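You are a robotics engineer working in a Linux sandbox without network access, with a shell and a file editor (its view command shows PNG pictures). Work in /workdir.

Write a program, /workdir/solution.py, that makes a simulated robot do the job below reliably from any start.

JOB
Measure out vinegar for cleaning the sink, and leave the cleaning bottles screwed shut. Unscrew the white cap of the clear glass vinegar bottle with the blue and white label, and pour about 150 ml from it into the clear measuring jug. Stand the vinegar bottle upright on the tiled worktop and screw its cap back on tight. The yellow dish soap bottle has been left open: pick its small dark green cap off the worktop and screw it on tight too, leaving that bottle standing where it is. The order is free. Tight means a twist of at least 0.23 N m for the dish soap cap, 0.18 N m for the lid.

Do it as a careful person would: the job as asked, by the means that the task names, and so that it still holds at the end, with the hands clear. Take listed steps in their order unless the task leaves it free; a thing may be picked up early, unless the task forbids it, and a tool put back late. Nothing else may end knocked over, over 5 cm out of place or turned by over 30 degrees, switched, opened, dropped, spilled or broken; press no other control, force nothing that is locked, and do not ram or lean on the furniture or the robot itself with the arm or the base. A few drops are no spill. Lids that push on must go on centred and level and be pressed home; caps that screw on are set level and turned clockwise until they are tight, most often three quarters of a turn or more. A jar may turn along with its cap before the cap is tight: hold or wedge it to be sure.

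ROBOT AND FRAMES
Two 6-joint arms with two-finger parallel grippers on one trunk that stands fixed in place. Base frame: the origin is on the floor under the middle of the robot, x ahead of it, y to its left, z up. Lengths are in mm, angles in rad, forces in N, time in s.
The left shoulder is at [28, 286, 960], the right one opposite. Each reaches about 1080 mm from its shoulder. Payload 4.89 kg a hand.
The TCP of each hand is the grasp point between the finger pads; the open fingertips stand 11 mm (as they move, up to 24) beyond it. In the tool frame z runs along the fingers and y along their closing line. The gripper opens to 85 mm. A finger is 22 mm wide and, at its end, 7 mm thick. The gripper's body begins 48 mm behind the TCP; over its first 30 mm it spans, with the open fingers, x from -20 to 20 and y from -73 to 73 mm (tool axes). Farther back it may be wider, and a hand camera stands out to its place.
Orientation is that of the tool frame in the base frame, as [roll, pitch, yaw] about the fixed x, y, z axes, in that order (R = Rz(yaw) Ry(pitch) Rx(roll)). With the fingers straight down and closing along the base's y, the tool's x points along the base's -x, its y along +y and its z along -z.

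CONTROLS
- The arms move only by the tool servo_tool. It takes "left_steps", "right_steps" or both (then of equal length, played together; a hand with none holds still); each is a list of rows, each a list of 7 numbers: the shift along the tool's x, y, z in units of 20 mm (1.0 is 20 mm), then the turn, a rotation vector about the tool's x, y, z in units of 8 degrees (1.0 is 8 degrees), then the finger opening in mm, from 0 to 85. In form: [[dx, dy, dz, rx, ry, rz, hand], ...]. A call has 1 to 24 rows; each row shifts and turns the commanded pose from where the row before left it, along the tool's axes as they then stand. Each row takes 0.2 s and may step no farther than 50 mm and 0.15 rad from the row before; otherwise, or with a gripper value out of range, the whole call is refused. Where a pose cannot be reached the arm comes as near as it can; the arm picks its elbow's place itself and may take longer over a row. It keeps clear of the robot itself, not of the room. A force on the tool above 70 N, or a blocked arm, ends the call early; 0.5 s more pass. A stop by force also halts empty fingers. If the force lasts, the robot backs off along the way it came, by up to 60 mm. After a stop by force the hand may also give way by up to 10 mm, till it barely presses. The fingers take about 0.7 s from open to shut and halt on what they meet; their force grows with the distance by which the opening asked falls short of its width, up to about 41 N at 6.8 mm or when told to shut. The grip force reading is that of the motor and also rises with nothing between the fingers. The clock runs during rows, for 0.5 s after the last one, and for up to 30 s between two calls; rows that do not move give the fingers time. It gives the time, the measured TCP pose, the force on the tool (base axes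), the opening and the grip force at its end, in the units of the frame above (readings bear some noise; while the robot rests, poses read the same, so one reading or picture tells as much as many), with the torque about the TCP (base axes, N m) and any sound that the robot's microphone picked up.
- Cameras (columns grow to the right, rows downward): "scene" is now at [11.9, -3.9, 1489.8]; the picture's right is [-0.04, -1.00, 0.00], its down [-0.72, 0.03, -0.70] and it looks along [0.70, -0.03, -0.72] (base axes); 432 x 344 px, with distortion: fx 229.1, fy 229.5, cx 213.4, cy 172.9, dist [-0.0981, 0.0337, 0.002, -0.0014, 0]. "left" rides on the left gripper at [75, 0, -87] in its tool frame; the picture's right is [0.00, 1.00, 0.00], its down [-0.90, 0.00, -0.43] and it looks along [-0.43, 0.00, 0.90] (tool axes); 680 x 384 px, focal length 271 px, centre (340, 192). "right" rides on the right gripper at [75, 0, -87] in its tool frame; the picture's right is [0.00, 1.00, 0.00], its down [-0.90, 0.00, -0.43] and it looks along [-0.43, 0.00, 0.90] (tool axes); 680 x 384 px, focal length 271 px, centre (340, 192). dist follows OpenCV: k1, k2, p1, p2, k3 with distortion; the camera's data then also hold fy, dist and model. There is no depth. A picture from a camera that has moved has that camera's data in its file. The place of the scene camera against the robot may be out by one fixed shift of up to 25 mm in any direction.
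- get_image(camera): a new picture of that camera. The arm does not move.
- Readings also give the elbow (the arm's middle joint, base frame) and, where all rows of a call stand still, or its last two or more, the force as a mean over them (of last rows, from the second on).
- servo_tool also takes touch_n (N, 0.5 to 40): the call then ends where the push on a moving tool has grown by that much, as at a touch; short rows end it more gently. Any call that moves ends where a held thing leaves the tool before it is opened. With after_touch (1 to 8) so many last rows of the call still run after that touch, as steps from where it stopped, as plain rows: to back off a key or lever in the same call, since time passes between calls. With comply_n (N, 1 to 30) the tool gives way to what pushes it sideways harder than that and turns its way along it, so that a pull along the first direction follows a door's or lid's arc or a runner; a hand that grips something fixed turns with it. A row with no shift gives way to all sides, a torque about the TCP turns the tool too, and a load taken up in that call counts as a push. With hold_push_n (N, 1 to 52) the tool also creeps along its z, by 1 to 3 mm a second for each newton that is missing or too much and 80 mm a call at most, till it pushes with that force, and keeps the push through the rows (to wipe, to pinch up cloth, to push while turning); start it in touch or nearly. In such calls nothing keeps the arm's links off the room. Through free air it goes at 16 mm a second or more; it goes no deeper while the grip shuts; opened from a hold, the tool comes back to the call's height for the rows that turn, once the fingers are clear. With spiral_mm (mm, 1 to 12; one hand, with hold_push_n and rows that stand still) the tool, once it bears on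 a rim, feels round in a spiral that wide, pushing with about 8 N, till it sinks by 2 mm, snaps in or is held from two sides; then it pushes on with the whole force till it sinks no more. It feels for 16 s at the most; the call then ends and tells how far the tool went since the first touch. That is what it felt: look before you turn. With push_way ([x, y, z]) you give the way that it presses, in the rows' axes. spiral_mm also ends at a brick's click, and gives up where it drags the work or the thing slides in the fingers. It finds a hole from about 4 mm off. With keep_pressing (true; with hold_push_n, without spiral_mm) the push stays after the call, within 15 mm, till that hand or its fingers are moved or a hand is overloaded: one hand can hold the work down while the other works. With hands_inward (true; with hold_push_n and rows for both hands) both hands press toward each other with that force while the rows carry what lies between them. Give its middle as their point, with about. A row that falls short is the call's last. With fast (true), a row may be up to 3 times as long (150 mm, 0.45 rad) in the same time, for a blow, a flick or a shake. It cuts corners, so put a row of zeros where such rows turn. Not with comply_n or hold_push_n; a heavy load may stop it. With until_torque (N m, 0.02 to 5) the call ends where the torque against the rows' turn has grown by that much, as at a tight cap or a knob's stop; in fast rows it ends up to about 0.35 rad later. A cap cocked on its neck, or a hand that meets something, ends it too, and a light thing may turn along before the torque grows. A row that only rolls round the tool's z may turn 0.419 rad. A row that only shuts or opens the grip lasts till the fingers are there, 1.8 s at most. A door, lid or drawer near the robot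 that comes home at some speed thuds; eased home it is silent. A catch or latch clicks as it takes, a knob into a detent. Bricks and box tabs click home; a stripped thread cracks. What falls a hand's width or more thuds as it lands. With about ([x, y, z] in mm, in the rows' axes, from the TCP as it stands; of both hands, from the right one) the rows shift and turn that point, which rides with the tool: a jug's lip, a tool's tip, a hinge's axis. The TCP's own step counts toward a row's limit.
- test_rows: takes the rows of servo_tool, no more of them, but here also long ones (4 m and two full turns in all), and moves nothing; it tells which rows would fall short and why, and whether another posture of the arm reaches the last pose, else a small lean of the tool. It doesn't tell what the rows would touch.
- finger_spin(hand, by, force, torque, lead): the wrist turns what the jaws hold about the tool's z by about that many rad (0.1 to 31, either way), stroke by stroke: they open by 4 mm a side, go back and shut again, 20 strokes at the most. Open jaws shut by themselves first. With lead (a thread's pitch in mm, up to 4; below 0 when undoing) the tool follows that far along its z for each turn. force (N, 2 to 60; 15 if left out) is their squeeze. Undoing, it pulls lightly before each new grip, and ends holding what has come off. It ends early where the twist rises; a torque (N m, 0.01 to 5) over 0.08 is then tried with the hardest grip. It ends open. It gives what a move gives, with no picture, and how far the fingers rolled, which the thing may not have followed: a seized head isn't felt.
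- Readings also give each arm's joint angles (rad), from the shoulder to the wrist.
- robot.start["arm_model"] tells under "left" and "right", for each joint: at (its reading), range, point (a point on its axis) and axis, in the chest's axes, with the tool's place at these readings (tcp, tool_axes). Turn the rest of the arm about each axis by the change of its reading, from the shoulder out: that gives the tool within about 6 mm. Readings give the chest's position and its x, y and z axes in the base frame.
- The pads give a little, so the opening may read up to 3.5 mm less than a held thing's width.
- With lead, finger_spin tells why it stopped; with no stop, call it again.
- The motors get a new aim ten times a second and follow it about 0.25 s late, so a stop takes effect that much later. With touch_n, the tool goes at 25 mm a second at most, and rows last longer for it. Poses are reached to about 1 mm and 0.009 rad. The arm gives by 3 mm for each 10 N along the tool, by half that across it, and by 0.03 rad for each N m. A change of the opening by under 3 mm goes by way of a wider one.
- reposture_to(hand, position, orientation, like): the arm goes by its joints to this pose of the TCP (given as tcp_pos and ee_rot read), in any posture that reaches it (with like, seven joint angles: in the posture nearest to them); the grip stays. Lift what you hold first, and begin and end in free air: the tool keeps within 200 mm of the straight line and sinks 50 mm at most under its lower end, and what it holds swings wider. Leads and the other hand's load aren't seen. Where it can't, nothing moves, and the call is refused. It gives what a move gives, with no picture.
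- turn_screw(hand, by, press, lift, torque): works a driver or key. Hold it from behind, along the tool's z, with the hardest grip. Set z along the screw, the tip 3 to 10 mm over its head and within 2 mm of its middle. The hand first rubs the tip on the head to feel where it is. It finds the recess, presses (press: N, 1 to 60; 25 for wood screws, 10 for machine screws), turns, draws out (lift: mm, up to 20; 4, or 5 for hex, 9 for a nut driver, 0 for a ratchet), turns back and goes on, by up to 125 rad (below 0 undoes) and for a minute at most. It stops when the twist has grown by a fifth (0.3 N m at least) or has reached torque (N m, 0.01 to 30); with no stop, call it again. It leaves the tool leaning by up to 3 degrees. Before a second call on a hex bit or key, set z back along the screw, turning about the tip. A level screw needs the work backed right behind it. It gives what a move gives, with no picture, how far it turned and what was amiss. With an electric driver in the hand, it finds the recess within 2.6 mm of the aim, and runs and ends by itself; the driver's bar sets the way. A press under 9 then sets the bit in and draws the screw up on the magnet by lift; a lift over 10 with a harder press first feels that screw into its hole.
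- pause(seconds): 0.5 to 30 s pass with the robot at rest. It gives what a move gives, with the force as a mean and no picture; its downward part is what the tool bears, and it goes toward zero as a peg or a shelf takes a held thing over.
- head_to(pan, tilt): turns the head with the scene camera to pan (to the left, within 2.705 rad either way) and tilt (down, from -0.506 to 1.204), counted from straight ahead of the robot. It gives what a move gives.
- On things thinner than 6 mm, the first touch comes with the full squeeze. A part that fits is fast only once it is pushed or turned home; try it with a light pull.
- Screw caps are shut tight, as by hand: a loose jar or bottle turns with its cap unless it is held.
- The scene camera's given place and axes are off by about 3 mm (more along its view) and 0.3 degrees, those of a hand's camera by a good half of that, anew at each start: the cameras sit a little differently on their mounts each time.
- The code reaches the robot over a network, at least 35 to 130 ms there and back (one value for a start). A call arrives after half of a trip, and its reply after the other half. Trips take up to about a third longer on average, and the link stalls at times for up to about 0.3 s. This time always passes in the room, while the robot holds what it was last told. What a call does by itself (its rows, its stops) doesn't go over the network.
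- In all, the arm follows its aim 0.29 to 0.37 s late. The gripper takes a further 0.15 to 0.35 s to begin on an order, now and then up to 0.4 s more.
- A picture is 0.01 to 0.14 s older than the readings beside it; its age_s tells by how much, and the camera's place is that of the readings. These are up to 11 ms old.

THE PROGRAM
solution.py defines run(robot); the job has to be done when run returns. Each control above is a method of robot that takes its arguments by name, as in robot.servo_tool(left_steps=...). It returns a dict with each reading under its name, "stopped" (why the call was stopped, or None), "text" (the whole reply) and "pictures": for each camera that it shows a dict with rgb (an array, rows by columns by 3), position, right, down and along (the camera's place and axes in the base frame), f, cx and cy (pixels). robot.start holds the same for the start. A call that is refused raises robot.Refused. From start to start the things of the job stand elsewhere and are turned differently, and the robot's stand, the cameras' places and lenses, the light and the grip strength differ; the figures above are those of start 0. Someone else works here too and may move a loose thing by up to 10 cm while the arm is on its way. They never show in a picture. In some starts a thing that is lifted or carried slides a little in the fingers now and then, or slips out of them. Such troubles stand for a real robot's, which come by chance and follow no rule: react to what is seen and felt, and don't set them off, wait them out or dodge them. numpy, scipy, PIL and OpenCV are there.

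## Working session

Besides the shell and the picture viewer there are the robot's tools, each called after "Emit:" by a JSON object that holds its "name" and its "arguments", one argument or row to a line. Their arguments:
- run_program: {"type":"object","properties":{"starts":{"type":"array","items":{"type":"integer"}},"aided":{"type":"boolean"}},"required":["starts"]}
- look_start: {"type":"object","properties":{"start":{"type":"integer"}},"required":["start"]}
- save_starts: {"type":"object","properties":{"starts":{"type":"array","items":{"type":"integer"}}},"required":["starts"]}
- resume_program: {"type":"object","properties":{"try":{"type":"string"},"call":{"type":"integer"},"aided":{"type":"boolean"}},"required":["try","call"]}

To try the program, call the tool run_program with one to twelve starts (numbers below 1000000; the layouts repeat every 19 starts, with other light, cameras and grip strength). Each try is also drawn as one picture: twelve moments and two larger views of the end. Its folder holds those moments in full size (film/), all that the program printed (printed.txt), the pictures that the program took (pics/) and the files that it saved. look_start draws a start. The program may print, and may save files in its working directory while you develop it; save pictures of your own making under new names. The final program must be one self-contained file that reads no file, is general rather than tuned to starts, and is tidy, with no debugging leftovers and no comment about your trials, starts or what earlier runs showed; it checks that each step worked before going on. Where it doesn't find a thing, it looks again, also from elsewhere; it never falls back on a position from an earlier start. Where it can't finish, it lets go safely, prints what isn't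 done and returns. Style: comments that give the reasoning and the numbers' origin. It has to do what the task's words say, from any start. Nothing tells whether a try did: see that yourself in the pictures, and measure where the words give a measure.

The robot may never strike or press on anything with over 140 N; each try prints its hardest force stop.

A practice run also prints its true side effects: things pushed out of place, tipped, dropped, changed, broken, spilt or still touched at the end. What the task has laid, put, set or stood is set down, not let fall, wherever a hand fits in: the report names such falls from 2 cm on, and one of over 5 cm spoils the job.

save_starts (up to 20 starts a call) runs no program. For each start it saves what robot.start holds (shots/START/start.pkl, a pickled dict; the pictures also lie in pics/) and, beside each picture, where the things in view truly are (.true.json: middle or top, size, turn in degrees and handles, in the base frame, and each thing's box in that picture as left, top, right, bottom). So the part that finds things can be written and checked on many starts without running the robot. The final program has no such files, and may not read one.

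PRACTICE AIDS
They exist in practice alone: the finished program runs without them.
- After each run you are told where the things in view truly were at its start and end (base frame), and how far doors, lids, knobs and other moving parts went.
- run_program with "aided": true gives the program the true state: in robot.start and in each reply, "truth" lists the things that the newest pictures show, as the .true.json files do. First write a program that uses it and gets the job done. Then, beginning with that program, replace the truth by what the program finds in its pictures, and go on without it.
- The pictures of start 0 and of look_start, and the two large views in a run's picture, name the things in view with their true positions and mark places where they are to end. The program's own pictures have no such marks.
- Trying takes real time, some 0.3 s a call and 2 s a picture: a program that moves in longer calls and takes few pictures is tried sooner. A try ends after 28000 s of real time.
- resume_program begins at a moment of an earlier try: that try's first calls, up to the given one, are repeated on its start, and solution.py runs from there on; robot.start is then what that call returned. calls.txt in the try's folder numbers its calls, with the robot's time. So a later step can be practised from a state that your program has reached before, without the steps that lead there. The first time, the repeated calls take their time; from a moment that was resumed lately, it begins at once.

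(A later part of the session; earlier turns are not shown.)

```bash
cd /workdir && wc dev/*.py && cat dev/build.sh
```

```text
   107    683   4719 dev/base.py
    12     40    459 dev/ds.py
    25    127   1296 dev/e1.py
    27    174   1620 dev/e2.py
    28    191   1371 dev/e3.py
    30    247   2036 dev/e4.py
    23    191   1620 dev/e5.py
   179   1122  11480 dev/job0.py
     8     34    560 dev/lay.py
    69    542   4517 dev/log.py
    10     41    480 dev/mont.py
   178   1012   6992 dev/p1.py
   222   1625  11656 dev/p2.py
    14     58    424 dev/p2_stub.py
   299   2015  16288 dev/p3.py
   567   2922  27718 dev/p4.py
    22     77   1250 dev/t1.py
    23     64   1368 dev/t2.py
    20    104   1871 dev/t3.py
    19     54   1195 dev/tplan.py
    35    126   1736 dev/vs.py
    49    183   2645 dev/vt.py
  1966  11632 103301 total
#!/bin/sh
# build.sh [extra files]: solution.py = the four parts (+ dev extras such as log.py)
cd /workdir/dev && cat p1.py p2.py p3.py p4.py "$@" > ../solution.py && python3 -c "import ast;ast.parse(open('/workdir/solution.py').read())" && wc -l ../solution.py
```

```bash
cd /workdir && cat dev/p1.py dev/p2.py
```

```text
import math
from dataclasses import dataclass

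import cv2
import numpy as np
from scipy.spatial.transform import Rotation

UP = np.array([0.0, 0.0, 1.0])
TOP = 903.0                      # height of the worktop; the things' heights count from it
CAP_HAND, BOTTLE_HAND = "left", "right"
OTHER = {"left": "right", "right": "left"}


class Trouble(Exception):
    """A step did not work out."""


class NoWay(Trouble):
    """An arm has no clear way to where it should go; it has not moved."""


# ---------------------------------------------------------------------------- geometry

def rot(vector):
    return Rotation.from_rotvec(vector).as_matrix()


def rotvec(matrix):
    return Rotation.from_matrix(matrix).as_rotvec()


def heading(angle):
    return np.array([math.cos(angle), math.sin(angle), 0.0])


def above(place, height):
    """The point so high over a place on the worktop."""
    return np.array([place[0], place[1], TOP + height])


def apart(a, b):
    return math.hypot(a[0] - b[0], a[1] - b[1])


def side_axes(azimuth, dip):
    """Tool axes with the fingers along an azimuth, dipped below level, and the camera on top."""
    z = heading(azimuth) * math.cos(dip) - UP * math.sin(dip)
    x = heading(azimuth) * math.sin(dip) + UP * math.cos(dip)
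    return np.column_stack([x, np.cross(z, x), z])


def down_axes(yaw, lean=0.0):
    """Tool axes with the fingers down, the camera facing along yaw, leaning that way by lean."""
    return rot(UP * yaw) @ rot([0.0, -lean, 0.0]) @ np.diag([-1.0, 1.0, -1.0])


def between(a, b, step, turn):
    """Poses (point, axes) from a, left out, to b, at most step mm and turn rad apart."""
    shift, swing = b[0] - a[0], rotvec(a[1].T @ b[1])
    n = max(1, math.ceil(np.linalg.norm(shift) / step), math.ceil(np.linalg.norm(swing) / turn))
    return [(a[0] + shift * i / n, a[1] @ rot(swing * i / n)) for i in range(1, n + 1)]


def shifted(pose, shift):
    return pose[0] + shift, pose[1]


# ---------------------------------------------------------------------------- the arms

# Link lengths as robot.start["arm_model"] gives them.
UPPER_ARM, FOREARM, WRIST_ASIDE, WRIST_LINK, WRIST_TO_TCP = 425.0, 392.0, 134.0, 100.0, 242.0
CAMERA_IN_TOOL = np.array([75.0, 0.0, -87.0])
ARM_BASE = {"left": np.array([60.0, 420.0, 960.0]), "right": np.array([60.0, -420.0, 960.0])}


def solve_arm(hand, pose):
    """Joint angles and (elbow, wrist, inward axis) for a pose, or None if it is out of reach.

    The elbow is always up. The bottle hand works with its wrist flipped, so that the forearm
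    lies above a level gripper and not below it, where the worktop is.
    """
    point, axes = pose
    side = 1.0 if hand == "right" else -1.0
    flip = -1.0 if hand == BOTTLE_HAND else 1.0
    along = axes[:, 2]
    centre = point - WRIST_TO_TCP * along - ARM_BASE[hand]
    radius = math.hypot(centre[0], centre[1])
    if radius < WRIST_ASIDE + 40.0:
        return None
    swing = math.atan2(centre[1], centre[0]) - side * math.asin(WRIST_ASIDE / radius)
    out, inward = heading(swing), side * heading(swing + math.pi / 2)
    nod = math.atan2(-flip * along @ out, -flip * along[2])
    link = out * math.cos(nod) - UP * math.sin(nod)
    wrist = centre - WRIST_LINK * link
    far, high = wrist @ out, wrist[2]
    cos_elbow = (far ** 2 + high ** 2 - UPPER_ARM ** 2 - FOREARM ** 2) / (2 * UPPER_ARM * FOREARM)
    if not math.cos(2.75) < cos_elbow < math.cos(0.2):
        return None
    bend = math.acos(cos_elbow)
    lift = math.atan2(far, high) - math.atan2(FOREARM * math.sin(bend), UPPER_ARM + FOREARM * cos_elbow)
    pitch = (lift + bend - nod + 1.3) % (2 * math.pi) - 1.3
    yaw = math.acos(min(1.0, max(-1.0, along @ inward)))
    roll = side * math.atan2(link @ axes[:, 1], -link @ axes[:, 0])
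    # The joints' ranges less a margin; the wrist's yaw also keeps off its singular zero and
    # keeps the camera off the forearm.
    if not (-1.5 < lift < 1.8 and -1.08 < pitch < 4.6 and 0.3 < yaw < 2.55 and abs(roll) < 2.98):
        return None
    elbow = UPPER_ARM * (out * math.sin(lift) + UP * math.cos(lift))
    joints = [side * swing, lift, 0.0, bend, pitch, flip * yaw, roll]
    return joints, (ARM_BASE[hand] + elbow, ARM_BASE[hand] + wrist, inward)


def chain(a, b, radius, n):
    """n balls (x, y, z, radius) from a to b."""
    balls = np.full((n, 4), float(radius))
    balls[:, :3] = a + np.arange(n)[:, None] / max(1, n - 1) * (b - a)
    return balls


def gripper_balls(opening):
    """Balls round the gripper and its camera, in the tool's frame."""
    finger, knuckle = opening / 2 + 4.0, 35.0 + opening / 5
    return np.vstack([
        chain(np.array([0, 0, -262.0]), np.array([0, 0, -105.0]), 44, 6),
        chain(np.array([0, -knuckle, -62]), np.array([0, knuckle, -62]), 24, 5),
        [[0, s * (finger + aside), z, 12] for s in (-1, 1) for aside, z in ((0, 6), (2, -12), (9, -32))],
        [[80, 0, -103, 33]]])


def placed(balls, pose):
    return np.column_stack([pose[0] + balls[:, :3] @ pose[1].T, balls[:, 3]])


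def arm_balls(hand, pose, opening):
    """Balls round a whole arm, or None where the pose is out of reach. Radii are from pictures."""
    solved = solve_arm(hand, pose)
    if solved is None:
        return None
    elbow, wrist, inward = solved[1]
    centre = pose[0] - WRIST_TO_TCP * pose[1][:, 2]
    return np.vstack([
        chain(ARM_BASE[hand] + 138 * inward, elbow + 138 * inward, 60, 8),
        chain(elbow + 155 * inward, elbow, 66, 4),
        chain(elbow + 7 * inward, wrist - 127 * inward, 48, 12),
        chain(wrist - 145 * inward, wrist, 46, 5),
        chain(wrist + 0.2 * (wrist - centre), centre, 46, 4),
        placed(gripper_balls(opening), pose)])


def rolled_down(point, roll):
    """The cap hand's pose, fingers down at a point, with its last joint at roll."""
    reach = point - ARM_BASE[CAP_HAND]
    radius = max(WRIST_ASIDE, math.hypot(reach[0], reach[1]))
    return point, down_axes(math.atan2(reach[1], reach[0]) + math.asin(WRIST_ASIDE / radius) + roll)


def gap_to_posts(balls, posts):
    """The least distance from balls to upright cylinders (x, y, radius, z of the top)."""
    if len(posts) == 0:
        return math.inf
    posts = np.asarray(posts, float)
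    aside = np.linalg.norm(balls[:, None, :2] - posts[:, :2], axis=2) - posts[:, 2]
    over = balls[:, 2:3] - posts[:, 3]
    outside = np.hypot(np.maximum(aside, 0), np.maximum(over, 0))
    return (outside + np.minimum(np.maximum(aside, over), 0) - balls[:, 3:]).min()


def gap_between(a, b):
    return (np.linalg.norm(a[:, None, :3] - b[:, :3], axis=2) - a[:, 3:] - b[:, 3]).min()


def hidden(eye, points, balls):
    """Which of the points lie behind a ball, seen from eye."""
    rays, centres = points - eye, balls[:, :3] - eye
    far = np.linalg.norm(rays, axis=1)[:, None]
    along = rays @ centres.T / far
    aside = (centres ** 2).sum(axis=1) - along ** 2
    return ((aside < balls[:, 3] ** 2) & (along > 0) & (along < far)).any(axis=1)


# ---------------------------------------------------------------------------- the things

# Colours are taken from logarithms, as (brightness, red - green, green - blue, teal), so that
# exposure and colour cast drop out of a difference. A cue weighs the step from outside an outline
# to inside it; its weights are about one over the step that the thing makes.
PLAIN = (0, 0, 0, 0)
BRIGHTER, DARKER = (6, 0, 0, 0), (-6, 0, 0, 0)
GREYER = (0, -12, -12, 0)        # glass and label against the reddish tiles
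WHITER = (4, -12, 0, 0)
YELLOWER = (0, 0, 3, 0)
GREENER = (0, 0, 0, 4)


def wall(low, high, n, cue=PLAIN):
    """n samples on either flank of a round wall from low to high, each given as (radius, height).

    A sample is (radius, height, slope, flank, angle from the side that faces the camera, cue).
    """
    slope = (high[0] - low[0]) / (high[1] - low[1])
    heights = low[1] + (np.arange(n) + 0.5) / n * (high[1] - low[1])
    return [(low[0] + slope * (z - low[1]), z, slope, flank, 0.0, *cue) for z in heights for flank in (-1, 1)]


def arc(radius, height, n, cue=PLAIN, span=2.8, middle=0.0):
    """n samples on a level circle, by default on its half that faces the camera."""
    return [(radius, height, 0.0, 0, middle + span * ((i + 0.5) / n - 0.5), *cue) for i in range(n)]


def far_arc(radius, height, n, cue=PLAIN, span=3.3):
    return arc(radius, height, n, cue, span, math.pi)


@dataclass(frozen=True, eq=False)
class Thing:
    """A round thing of the job. All sizes are measured from pictures."""
    name: str
    height: float
    width: float
    hull: tuple      # (radius, height) of upright cylinders that enclose it
    outline: list
    sure: float      # a match this good is the thing: midway between its own and the clutter's


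@dataclass(frozen=True, eq=False)
class Cap(Thing):
    gripped: list    # what the fingers leave in sight of its outline
    depth: float     # how far it sinks over the neck before the thread begins
    torque: float    # half as much again as the job asks: the wrist's reading has 0.03 N m of noise


@dataclass(frozen=True, eq=False)
class Bottle(Thing):
    cap: Cap
    open_top: list   # outlines for a close look from above
    shut_top: list


WHITE_CAP = Cap(
    "white cap", 18.0, 32.0, hull=((16, 18),), sure=0.35, depth=11.0, torque=0.29,
    outline=arc(16, 0, 10, WHITER) + wall((16, 1), (16, 17), 2, WHITER) + far_arc(15.3, 17, 12, WHITER),
    gripped=arc(16, -1.5, 14, span=2.2) + far_arc(15, 15, 14, span=2.4))
GREEN_CAP = Cap(
    "green cap", 16.0, 27.0, hull=((14, 16),), sure=0.42, depth=9.5, torque=0.345,
    outline=arc(13.5, 0, 10, GREENER) + wall((13.5, 1), (13.5, 15), 2, GREENER) + far_arc(13, 15, 12, GREENER),
    gripped=arc(13.5, -0.5, 14, span=2.2) + far_arc(12.8, 14.5, 14, span=2.4))
VINEGAR = Bottle(
    "vinegar bottle", 233.0, 66.0, hull=((34, 150), (26, 185), (17, 237)), sure=0.24, cap=WHITE_CAP,
    outline=(arc(32, 2, 10, GREYER) + wall((33, 5), (33, 120), 12, GREYER)     # foot and label
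             + arc(33, 120, 6) + far_arc(30, 122, 6)                           # the label's blue top line
             + wall((32, 135), (14, 190), 5)                                   # shoulder
             + arc(16, 214, 4, BRIGHTER) + wall((16, 215), (16, 235), 2, BRIGHTER)
             + far_arc(15, 235, 6, BRIGHTER)),                                 # white cap
    open_top=(arc(16, 215, 14, BRIGHTER, span=3.2) + arc(13.5, 218, 14, DARKER)    # white collar
              + arc(10.5, 232, 8, BRIGHTER) + far_arc(12.8, 232, 14)),             # glass rim
    shut_top=arc(16, 214, 12) + wall((16, 214), (16, 233), 4) + arc(15.3, 235, 8) + far_arc(15.3, 234, 20))
SOAP = Bottle(
    "dish soap bottle", 186.0, 60.0, hull=((31, 145), (15, 190)), sure=0.4, cap=GREEN_CAP,
    outline=(arc(29.5, 1, 8) + wall((30, 5), (30, 110), 8)
             + arc(30, 40, 6, BRIGHTER, span=2.2) + arc(30, 110, 8, YELLOWER, span=2.4)    # white label
             + wall((29, 125), (12, 158), 4, YELLOWER) + wall((10.5, 168), (10.5, 186), 2, YELLOWER)),
    open_top=arc(8.2, 186, 24, DARKER, span=2 * math.pi) + far_arc(10.3, 186, 12, YELLOWER),
    shut_top=[(radius, 173 + height, *rest) for radius, height, *rest in GREEN_CAP.outline])
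JUG = Thing(
    "measuring jug", 145.0, 120.0, hull=((60, 145),), sure=0.2,
    outline=(arc(48.5, 1, 14, GREYER) + far_arc(48, 3, 12) + wall((49, 5), (59, 144), 10, GREYER)
             + arc(59, 144, 12) + far_arc(59, 145, 16, GREYER)))
THREAD_PITCH = 3.0
# Straight edges (from, to) on the left of a jug whose handle points along x: the handle's upright
# and level bars, and the spout's flank.
JUG_EDGES = (((95, 8, 40), (95, 8, 120)), ((92, 10, 132), (64, 10, 132)), ((-48, 34, 145), (-74, 3, 143)))


# ---------------------------------------------------------------------------- seeing

class View:
    """A hand camera's picture, ready for matching outlines; balls cover the robot in it."""

    def __init__(self, picture, balls, eye_shift):
        self.eye = np.array(picture["position"], float) + eye_shift
        self.axes = np.array([picture["right"], picture["down"], picture["along"]], float)
        self.focal = picture["f"]
        self.middle = np.array([picture["cx"], picture["cy"]]) - 0.5      # pixel 0 spans 0 to 1
        red, green, blue = cv2.split(np.log(cv2.GaussianBlur(np.float32(picture["rgb"]), (0, 0), 0.8) + 20))
        self.colour = cv2.merge([(red + green + blue) / 3, red - green, green - blue,
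                                 green - red - abs(green - blue)])
        # Edges as (cos, sin) of twice their normal's angle, so that either polarity counts and
        # clutter averages out. Slopes under 3 % a pixel, about the grain, count less.
        dx, dy = (cv2.Sobel(self.colour, -1, *order, scale=1 / 8) * np.float32([1, 2, 2, 0])
                  for order in ((1, 0), (0, 1)))
        xx, yy, xy = (dx * dx).sum(axis=2), (dy * dy).sum(axis=2), (dx * dy).sum(axis=2)
        power = xx + yy + 0.03 ** 2
        self.edges = cv2.GaussianBlur(cv2.merge([(xx - yy) / power, 2 * xy / power]), (0, 0), 0.8)
        rows, columns = red.shape
        v, u = np.mgrid[1.5:rows:4, 1.5:columns:4]
        rays = np.dstack([u - self.middle[0], v - self.middle[1], np.full(u.shape, self.focal)]) @ self.axes
        covered = hidden(self.eye, self.eye + 10 * rays.reshape(-1, 3), balls).reshape(u.shape)
        self.free = cv2.resize(np.float32(~covered), (columns, rows))
        self.free[:3] = self.free[-3:] = self.free[:, :3] = self.free[:, -3:] = 0

    def pixels(self, points):
        seen = (points - self.eye) @ self.axes.T
        return np.float32(self.middle + self.focal * seen[..., :2] / np.maximum(seen[..., 2:], 1.0))

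    def along(self, points, tangents, cues, real=True):
        """Sums over curves (rows of points) that have their inside on the left: of the samples
        in sight, of their edges, of the samples with a cue, and of their cues."""
        def sample(layer, pixels):
            return cv2.remap(layer, pixels, None, cv2.INTER_LINEAR)

        at = self.pixels(points)
        way = self.pixels(points + tangents) - at
        out = way[..., ::-1] * np.float32([-1, 1]) / (np.linalg.norm(way, axis=2, keepdims=True) + 1e-6)
        edges = sample(self.edges, at)
        edge = edges[..., 0] * (out[..., 0] ** 2 - out[..., 1] ** 2) + edges[..., 1] * 2 * out.prod(axis=2)
        step = sample(self.colour, at - 2 * out) - sample(self.colour, at + 2 * out)
        seen = sample(self.free, at) * real
        terms = 1, edge, np.any(cues, axis=-1), np.tanh((step * cues).sum(axis=2))
        return np.array([(seen * term).sum(axis=1) for term in terms]) / points.shape[1]

    def round_thing(self, outline, feet):
        """The same sums for an upright round thing with the middle of its foot at each of feet."""
        outline = np.array(outline)
        (radius, height, slope, flank, angle), cues = outline.T[:5], outline[:, 5:]
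        x, y, z = (self.eye - feet).T[..., None]
        # A line of sight grazes a cone at the angle with this cosine.
        grazing = (radius + slope * (z - height)) / (np.hypot(x, y) + 1e-6)
        angle = np.arctan2(y, x) + angle + flank * np.arccos(np.clip(grazing, -1, 1))
        cos, sin, level = np.cos(angle), np.sin(angle), flank == 0
        points = feet[:, None] + np.dstack(np.broadcast_arrays(radius * cos, radius * sin, height))
        tangents = np.dstack(np.broadcast_arrays(
            flank * slope * cos - level * sin, flank * slope * sin + level * cos, flank))
        return self.along(points, tangents, cues, level | (abs(grazing) < 1))


def merit(sums):
    """How well curves match, up to 1, from the views' sums: the mean edge, scaled down where the
    colours disagree. A quarter of a curve counts as blank, so that a glimpse can't win."""
    seen, edge, cued, cue = sum(sums)
    return edge / (seen + 0.25) * np.clip(0.2 + (cue + 1e-6) / (cued + 1e-6), 0, 1)


def match(views, outline, feet):
    return np.concatenate([merit(view.round_thing(outline, some) for view in views)
                           for some in np.array_split(feet, 1 + len(feet) // 4000)])


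def lattice(low, high, step):
    """Points on the worktop between two corners."""
    x, y = np.mgrid[low[0]:high[0]:step, low[1]:high[1]:step]
    return np.column_stack([x.ravel(), y.ravel(), np.full(x.size, TOP)])


def best_near(views, outline, place, reach, step):
    """(merit, place) of an outline's best match within reach of a place."""
    feet = lattice(place - reach, place + reach + step / 2, step)
    merits = match(views, outline, feet)
    return merits.max(), feet[merits.argmax(), :2]


def best_among(views, outline, feet):
    """The same among coarse feet, of which the four best that lie apart are refined."""
    merits, peaks = match(views, outline, feet), []
    for _ in range(4):
        peak = feet[merits.argmax()]
        peaks.append(best_near(views, outline, peak[:2], 5.0, 0.5))
        merits[np.linalg.norm(feet - peak, axis=1) < 12] = -1
    return max(peaks, key=lambda p: p[0])


def find_handle(views, place):
    """The azimuth of the jug's handle, or None unless one side stands out clearly."""
    azimuths = np.radians(np.arange(0, 360, 1.5))
    turns = Rotation.from_rotvec(np.outer(-azimuths, UP)).as_matrix()
    edges = [np.linspace(a, b, 6) for a, b in JUG_EDGES]
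    edges += [edge[::-1] * [1, -1, 1] for edge in edges]
    points = above(place, 0) + np.vstack(edges) @ turns
    tangents = np.vstack([np.gradient(edge, axis=0) for edge in edges]) @ turns
    merits = merit(view.along(points, tangents, GREYER) for view in views)
    best = azimuths[merits.argmax()]
    rival = merits[np.cos(azimuths - best) < math.cos(0.4)].max()
    return best if merits.max() > max(0.07, 1.5 * rival) else None


def find_worktop(views):
    """(x of the worktop's front edge, y of its left end), or None.

    They are the outermost straight lines at which reddish tiles meet grey. At the front that is
    the lower edge of the tiled face, 60 mm down.
    """
    def outermost(points, tangent):
        merits = merit(view.along(points, np.array(tangent), GREYER) for view in views)
        return points[np.argmax(merits > 0.6 * merits.max()), 0] if merits.max() > 0.2 else None

    x, y = np.mgrid[250.0:750:2, -400.0:500:10]
    front = outermost(np.dstack([x, y, np.full(x.shape, TOP - 60)]), (0, 1, 0))
    if front is None:
        return None
    y, x = np.mgrid[1000.0:350:-2, front[0] + 20:front[0] + 260:5]
    end = outermost(np.dstack([x, y, np.full(x.shape, TOP)]), (1, 0, 0))
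    return None if end is None else (front[0], end[1])
```

```bash
cd /workdir && cat dev/p3.py
```

```text
# ---------------------------------------------------------------------------- driving the robot

class Hands:
    """The robot's controls in terms of poses in the base frame."""

    def __init__(self, robot):
        self.robot = robot
        self.reading = dict(robot.start)
        self.opening = {"left": 85.0, "right": 85.0}
        # Rows go on from the commanded pose, not from the measured one, so it is kept here.
        self.aim = {hand: self.pose(hand) for hand in self.opening}

    def call(self, control, **arguments):
        reply = getattr(self.robot, control)(**arguments)
        self.reading.update(reply)
        return reply

    def pose(self, hand):
        return (np.array(self.reading[hand + "_tcp_pos"], float),
                Rotation.from_euler("xyz", self.reading[hand + "_ee_rot"]).as_matrix())

    def width(self, hand):
        return self.reading[hand + "_grip_width"]

    def roll(self, hand):
        return self.reading[hand + "_joint angles"][-1]

    def weigh(self, hand, seconds):
        """The weight that the hand bears, in N; its noise is about 0.14 / sqrt(seconds)."""
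        return -self.call("pause", seconds=seconds)[hand + "_mean force"][2]

    def follow(self, hand, poses, **options):
        """Go through poses, one a row. Returns why the robot stopped early, or None."""
        for first in range(0, len(poses), 24):
            rows, (point, axes) = [], self.aim[hand]
            for next_point, next_axes in poses[first:first + 24]:
                shift = axes.T @ (next_point - point) / 20.0
                swing = rotvec(axes.T @ next_axes) / math.radians(8.0)
                rows.append([*shift.tolist(), *swing.tolist(), self.opening[hand]])
                point, axes = next_point, next_axes
            stopped = self.call("servo_tool", **{hand + "_steps": rows}, **options)["stopped"]
            self.aim[hand] = self.pose(hand) if stopped or "hold_push_n" in options else (point, axes)
            if stopped:
                return stopped
        return None

    def line(self, hand, pose, step=35.0, turn=0.13, **options):
        """Go straight to a pose; two rows at rest let the arm, 0.3 s late, catch up."""
        return self.follow(hand, between(self.aim[hand], pose, step, turn) + [pose] * 2, **options)

    def centre(self, hand, pose):
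        """Work off the joints' play of about 1 mm by the measured pose."""
        for _ in range(4):
            point, axes = self.pose(hand)
            miss, swing = pose[0] - point, rotvec(pose[1] @ axes.T)
            if math.hypot(miss[0], miss[1]) < 0.6 and np.linalg.norm(swing) < 0.01:
                break
            aim = self.aim[hand]
            self.line(hand, (aim[0] + 0.7 * miss, rot(0.7 * swing) @ aim[1]))

    def grip(self, hand, opening):
        self.opening[hand] = float(opening)
        self.follow(hand, [self.aim[hand]])
        self.follow(hand, [self.aim[hand]])
        return self.width(hand)

    def spin(self, hand, **arguments):
        stopped = self.call("finger_spin", hand=hand, **arguments)["stopped"]
        self.aim[hand] = self.pose(hand)
        return stopped or ""

    def reposture(self, hand, pose):
        self.call("reposture_to", hand=hand, position=pose[0].tolist(), like=solve_arm(hand, pose)[0],
                  orientation=Rotation.from_matrix(pose[1]).as_euler("xyz").tolist())
        self.aim[hand] = self.pose(hand)


# ---------------------------------------------------------------------------- planning

GRIP_HEIGHT = 82.0      # both bottles are straight here, and the wrist clears the worktop
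STAND_OFF = 110.0       # the bottle hand comes down this far short of a bottle and looks again
PICK_HEIGHT = 26.0      # closing on a cap, the fingertips then pass 2 mm over the worktop
OVER_ALL = 290.0        # at this height the cap hand is clear of all that stands there
STEEPEST = 102.0        # degrees of tilt; by then the bottle would be nearly empty
SAFE_GAP, AMPLE_GAP = 8.0, 35.0
CROCKERY_DEPTH = 250.0  # the crockery begins this far behind the worktop's front edge
CUPBOARD_DEPTH, CUPBOARD_Z = 365.0, 1435.0   # the wall cupboard's handles and underside


class Room:
    """What stands where, and which ways are free."""

    def __init__(self, hands):
        self.hands = hands
        self.front = self.left_end = None     # x of the worktop's front edge, y of its left end
        self.places = {}                      # thing -> (x, y), for things that stand on the worktop
        self.handle = None                    # the azimuth of the jug's handle, once seen
        self.load = {"left": None, "right": None}   # balls round what a hand carries, in its frame

    def posts(self, without=()):
        posts = [(*place, radius, TOP + height) for thing, place in self.places.items()
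                 if thing not in without for radius, height in thing.hull]
        if JUG in self.places and JUG not in without:
            # The handle stands out to 105 mm from the jug's axis and the spout, opposite, to 74.
            # As long as the handle is unseen, it may be on any side.
            sides = np.arange(12) * math.pi / 6 if self.handle is None else [self.handle]
            posts += [(*(self.places[JUG] + out * heading(a)[:2]), radius, TOP + height)
                      for a in sides for out, radius, height in ((83, 22, 135), (-54, 20, 145))]
        return posts

    def balls(self, hand, pose=None, opening=None):
        """Balls round an arm and its load, as it stands now unless a pose is given."""
        pose = self.hands.aim[hand] if pose is None else pose
        balls = arm_balls(hand, pose, self.hands.width(hand) if opening is None else opening)
        if balls is None or self.load[hand] is None:
            return balls
        return np.vstack([balls, placed(self.load[hand], pose)])

    def gap(self, hand, poses, without=(), opening=None, alone=False):
        """The least clearance of an arm over some poses; minus infinity if one is out of reach."""
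        balls = [self.balls(hand, pose, opening) for pose in poses]
        if any(b is None for b in balls):
            return -math.inf
        balls = np.vstack(balls)
        gap = gap_to_posts(balls, self.posts(without))
        other = None if alone else self.balls(OTHER[hand])
        if other is not None:
            gap = min(gap, gap_between(balls, other))
        if self.front is not None:
            x, y, z, radius = balls.T
            cupboard = np.hypot(np.maximum(self.front + CUPBOARD_DEPTH - x, 0), np.maximum(CUPBOARD_Z - z, 0))
            gap = min(gap, (np.minimum(cupboard, self.left_end - y) - radius).min())
        return gap

    def route(self, hand, goal, without=(), alone=False):
        """Rows' poses to a goal: up, across and down, as low as is amply clear, else the clearest."""
        start = self.hands.aim[hand]
        ends = self.gap(hand, [start, goal], without, alone=alone)
        best_gap, best = -math.inf, None
        low, high = sorted((start[0][2], goal[0][2]))
        levels = [(start[0][2], goal[0][2]), (high, high), (low, low)]
        levels += [(z, z) for z in (1120.0, 1200.0, 1260.0, 1320.0) if z > low]
        for back in (0.0, 120.0, 240.0):
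            for level in levels:
                a, b = ((np.array([*pose[0][:2], z]), pose[1]) for pose, z in zip((start, goal), level))
                middle = (a[0] + b[0]) / 2 - [back, 0, 0]
                halfway = middle, a[1] @ rot(rotvec(a[1].T @ b[1]) / 2)
                # The cap hand may have to roll the long way round, to stay in its joint's range.
                for via in [halfway] + [(middle, rot(UP * math.pi) @ halfway[1])] * (hand == CAP_HAND):
                    poses = []
                    for leg in ((start, a), (a, via), (via, b), (b, goal)):
                        poses += between(*leg, 35.0, 0.13) + [leg[1]] * (leg[1] is not via)
                    gap = self.gap(hand, poses, without, alone=alone)
                    if gap > best_gap:
                        best_gap, best = gap, poses
                    if gap > -math.inf and gap >= min(AMPLE_GAP, ends - 3):
                        return poses
        if best is None or best_gap < min(SAFE_GAP, ends - 3):
            raise NoWay(f"no clear way for the {hand} arm")
        return best

    def waiting_poses(self, balls):
        """Poses of the cap hand clear of some balls; first those over the worktop, where a cap
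        that slips out can be picked up again."""
        poses = []
        for depth in (150.0, 70.0, -60.0, -160.0):
            for y in (self.left_end - 240.0, self.left_end - 340.0):
                for z in (1220.0, 1290.0, 1360.0):
                    pose = rolled_down(np.array([self.front + depth, y, z]), 0.0)
                    gap = self.gap(CAP_HAND, [pose])
                    if gap > SAFE_GAP:
                        gap = min(gap + 20, gap_between(self.balls(CAP_HAND, pose), balls), 50.0)
                        poses.append((gap, pose))
        return [pose for gap, pose in sorted(poses, key=lambda p: -p[0]) if gap > SAFE_GAP]

    def lookouts(self, place, radius, height):
        """Poses of the cap hand that face a thing, those with the freest sight of it first."""
        target = above(place, height / 2)
        points = np.array([above(place, z) + radius * heading(a) for z in (0, height) for a in range(6)])
        hiding = np.vstack([self.balls(BOTTLE_HAND)] + [
            chain(above(spot, 30), above(spot, thing.height - 50), thing.width / 2, 4)
            for thing, spot in self.places.items() if thing in (VINEGAR, SOAP) and apart(spot, place) > 30])
        poses = []
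        for yaw in np.arange(-2.4, 1.0, 0.3):
            for lean in (0.35, 0.65, 0.95):
                for distance in (260.0, 340.0):
                    axes = down_axes(yaw, lean)
                    pose = target - distance * axes[:, 2], axes
                    if self.gap(CAP_HAND, [pose]) > AMPLE_GAP:
                        merit = -hidden(pose[0] + axes @ CAMERA_IN_TOOL, points, hiding).mean()
                        merit += 0.3 * (pose[0][0] > self.front + 60) - 0.1 * lean - distance / 2000
                        poses.append((merit, pose))
        return [pose for _, pose in sorted(poses, key=lambda p: -p[0])]

    @staticmethod
    def way_in(place, azimuth, dip):
        """The bottle hand's poses over its stand-off, at it, and round a bottle."""
        grasp = above(place, GRIP_HEIGHT), side_axes(azimuth, dip)
        stand_off = shifted(grasp, -STAND_OFF * heading(azimuth) + 20 * UP)
        return shifted(stand_off, 200 * UP - 30 * heading(azimuth)), stand_off, grasp

    def way_in_poses(self, place, azimuth, dip):
        over, stand_off, grasp = self.way_in(place, azimuth, dip)
        return [over] + between(over, stand_off, 70, 1) + between(stand_off, grasp, 40, 1)

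    def side_grasps(self, bottle, without=()):
        """(merit, gap, azimuth, dip) of the free ways to a bottle, the best first."""
        ways = []
        for dip in (0.2, 0.05):         # nearly level, the arm reaches 30 mm farther
            for azimuth in np.arange(-0.5, 1.75, 0.1):
                poses = self.way_in_poses(self.places[bottle], azimuth, dip)
                gap = self.gap(BOTTLE_HAND, poses, (bottle, *without), 85.0, alone=True)
                if gap > SAFE_GAP:
                    ways.append((min(gap, 50.0) - 15 * abs(azimuth - 0.5) + 30 * dip, gap, azimuth, dip))
        return sorted(ways, reverse=True)

    def way_down(self, place, cap):
        """(gap, roll) for the cap hand to go straight down to the worktop, rolled as little as may be."""
        heights = np.linspace(PICK_HEIGHT, OVER_ALL, 6)
        ways = [(min(40.0, self.gap(CAP_HAND, [rolled_down(above(place, z), roll) for z in heights], (cap,), 55.0)),
                 roll) for roll in np.linspace(-2.6, 2.6, 27)]
        return max(ways, key=lambda way: way[0] - abs(way[1]))

    def cap_hand_gap(self, bottle, place):
        """The cap hand's clearance while it looks at and turns the cap of a bottle at a place."""
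        poses = [rolled_down(above(place, bottle.height + rise), roll)
                 for rise in (10.0, 70.0) for roll in (-2.4, -0.8, 0.8, 2.4)]
        return self.gap(CAP_HAND, poses, (bottle,), 50.0, alone=True)

    def vinegar_place(self, near, dip):
        """(place, azimuth) to stand the vinegar bottle at, as near to a given place as may be.

        Both hands have to get at it there, and it must leave the ways to the soap bottle and to
        loose caps free.
        """
        soap_ways = []
        if SOAP in self.places:
            for _, gap, azimuth, soap_dip in self.side_grasps(SOAP, without=(VINEGAR,)):
                poses = self.way_in_poses(self.places[SOAP], azimuth, soap_dip)
                soap_ways.append((gap - 40 * max(0.0, azimuth - 1.0),
                                  np.vstack([arm_balls(BOTTLE_HAND, pose, 85.0) for pose in poses])))
        spots = [np.array([self.front + depth, y]) for depth in np.arange(90.0, CROCKERY_DEPTH - 50, 35.0)
                 for y in np.arange(-200.0, self.left_end - 230, 35.0)]
        if self.front + 70 < near[0]:
            spots.append(np.array(near))
        others = self.posts(without=(VINEGAR,))
        best_gap, best = SAFE_GAP, None
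        for spot in sorted(spots, key=lambda s: apart(s, near)):
            hull = [(*spot, radius, TOP + height) for radius, height in VINEGAR.hull]
            # 90 mm round its axis leave room for a gripper at it or at its neighbour.
            gap = min([apart(spot, post) - post[2] - 90.0 for post in others] + [AMPLE_GAP])
            if gap > best_gap and soap_ways:
                gap = min(gap, max(min(g, gap_to_posts(balls, hull) - 10) for g, balls in soap_ways))
            if gap > best_gap:
                gap = min(gap, self.cap_hand_gap(VINEGAR, spot))
            for azimuth in (0.5, 0.7, 0.3, 0.9, 0.1, 1.1, -0.1):
                if gap > best_gap:
                    poses = self.way_in_poses(spot, azimuth, dip)
                    poses.append(shifted(poses[-1], 130 * UP))
                    own = min(gap, self.gap(BOTTLE_HAND, poses, (VINEGAR,), 85.0, alone=True))
                    if own > best_gap:
                        best_gap, best = own, (spot, azimuth)
        if best is None:
            raise NoWay("no free place for the vinegar bottle")
        return best

    @staticmethod
    def pouring_pose(jug, azimuth, side, tilt, mouth, upright):
        """The bottle hand's pose with the bottle tilted toward the jug (side 1: to the right).

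        mouth is the bottle's mouth and upright its axes when standing, both in the tool's frame.
        Level, the mouth is 42 mm over the rim, which the body (33 mm) then clears, and 15 mm
        short of the jug's axis, as the stream falls forward. Less tilted, it is higher, so that
        the bottle's foot stays over the rim.
        """
        lean = max(0.0, math.cos(tilt))
        axes = rot(heading(azimuth) * side * tilt) @ rot(UP * azimuth) @ upright.T
        back = side * heading(azimuth + math.pi / 2) * (15 + 130 * lean ** 3)
        return above(jug, JUG.height + 42 + 215 * lean) + back - axes @ mouth, axes

    def pouring_way(self, mouth, upright):
        """(azimuth, side) with the most room for the whole tilt."""
        ways = []
        for side in (1, -1):
            for azimuth in np.arange(-0.6, 1.3, 0.15):
                poses = [self.pouring_pose(self.places[JUG], azimuth, side, tilt, mouth, upright)
                         for tilt in np.linspace(0, math.radians(STEEPEST), 9)]
                gap = min(self.gap(BOTTLE_HAND, poses, (JUG,), alone=True),
                          self.gap(BOTTLE_HAND, poses, alone=True) + 45)
                # The bottle's foot stays over the worktop's bare front part.
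                foot = poses[-1][0] + poses[-1][1] @ (mouth - VINEGAR.height * upright[:, 2])
                deep = max(0.0, foot[0] - self.front - CROCKERY_DEPTH)
                if gap > 20:
                    ways.append((min(gap, 50.0) - 10 * abs(azimuth - 0.2) + 5 * side - deep / 5, azimuth, side))
        if not ways:
            raise NoWay("no room to pour into the jug")
        return max(ways)[1:]
```

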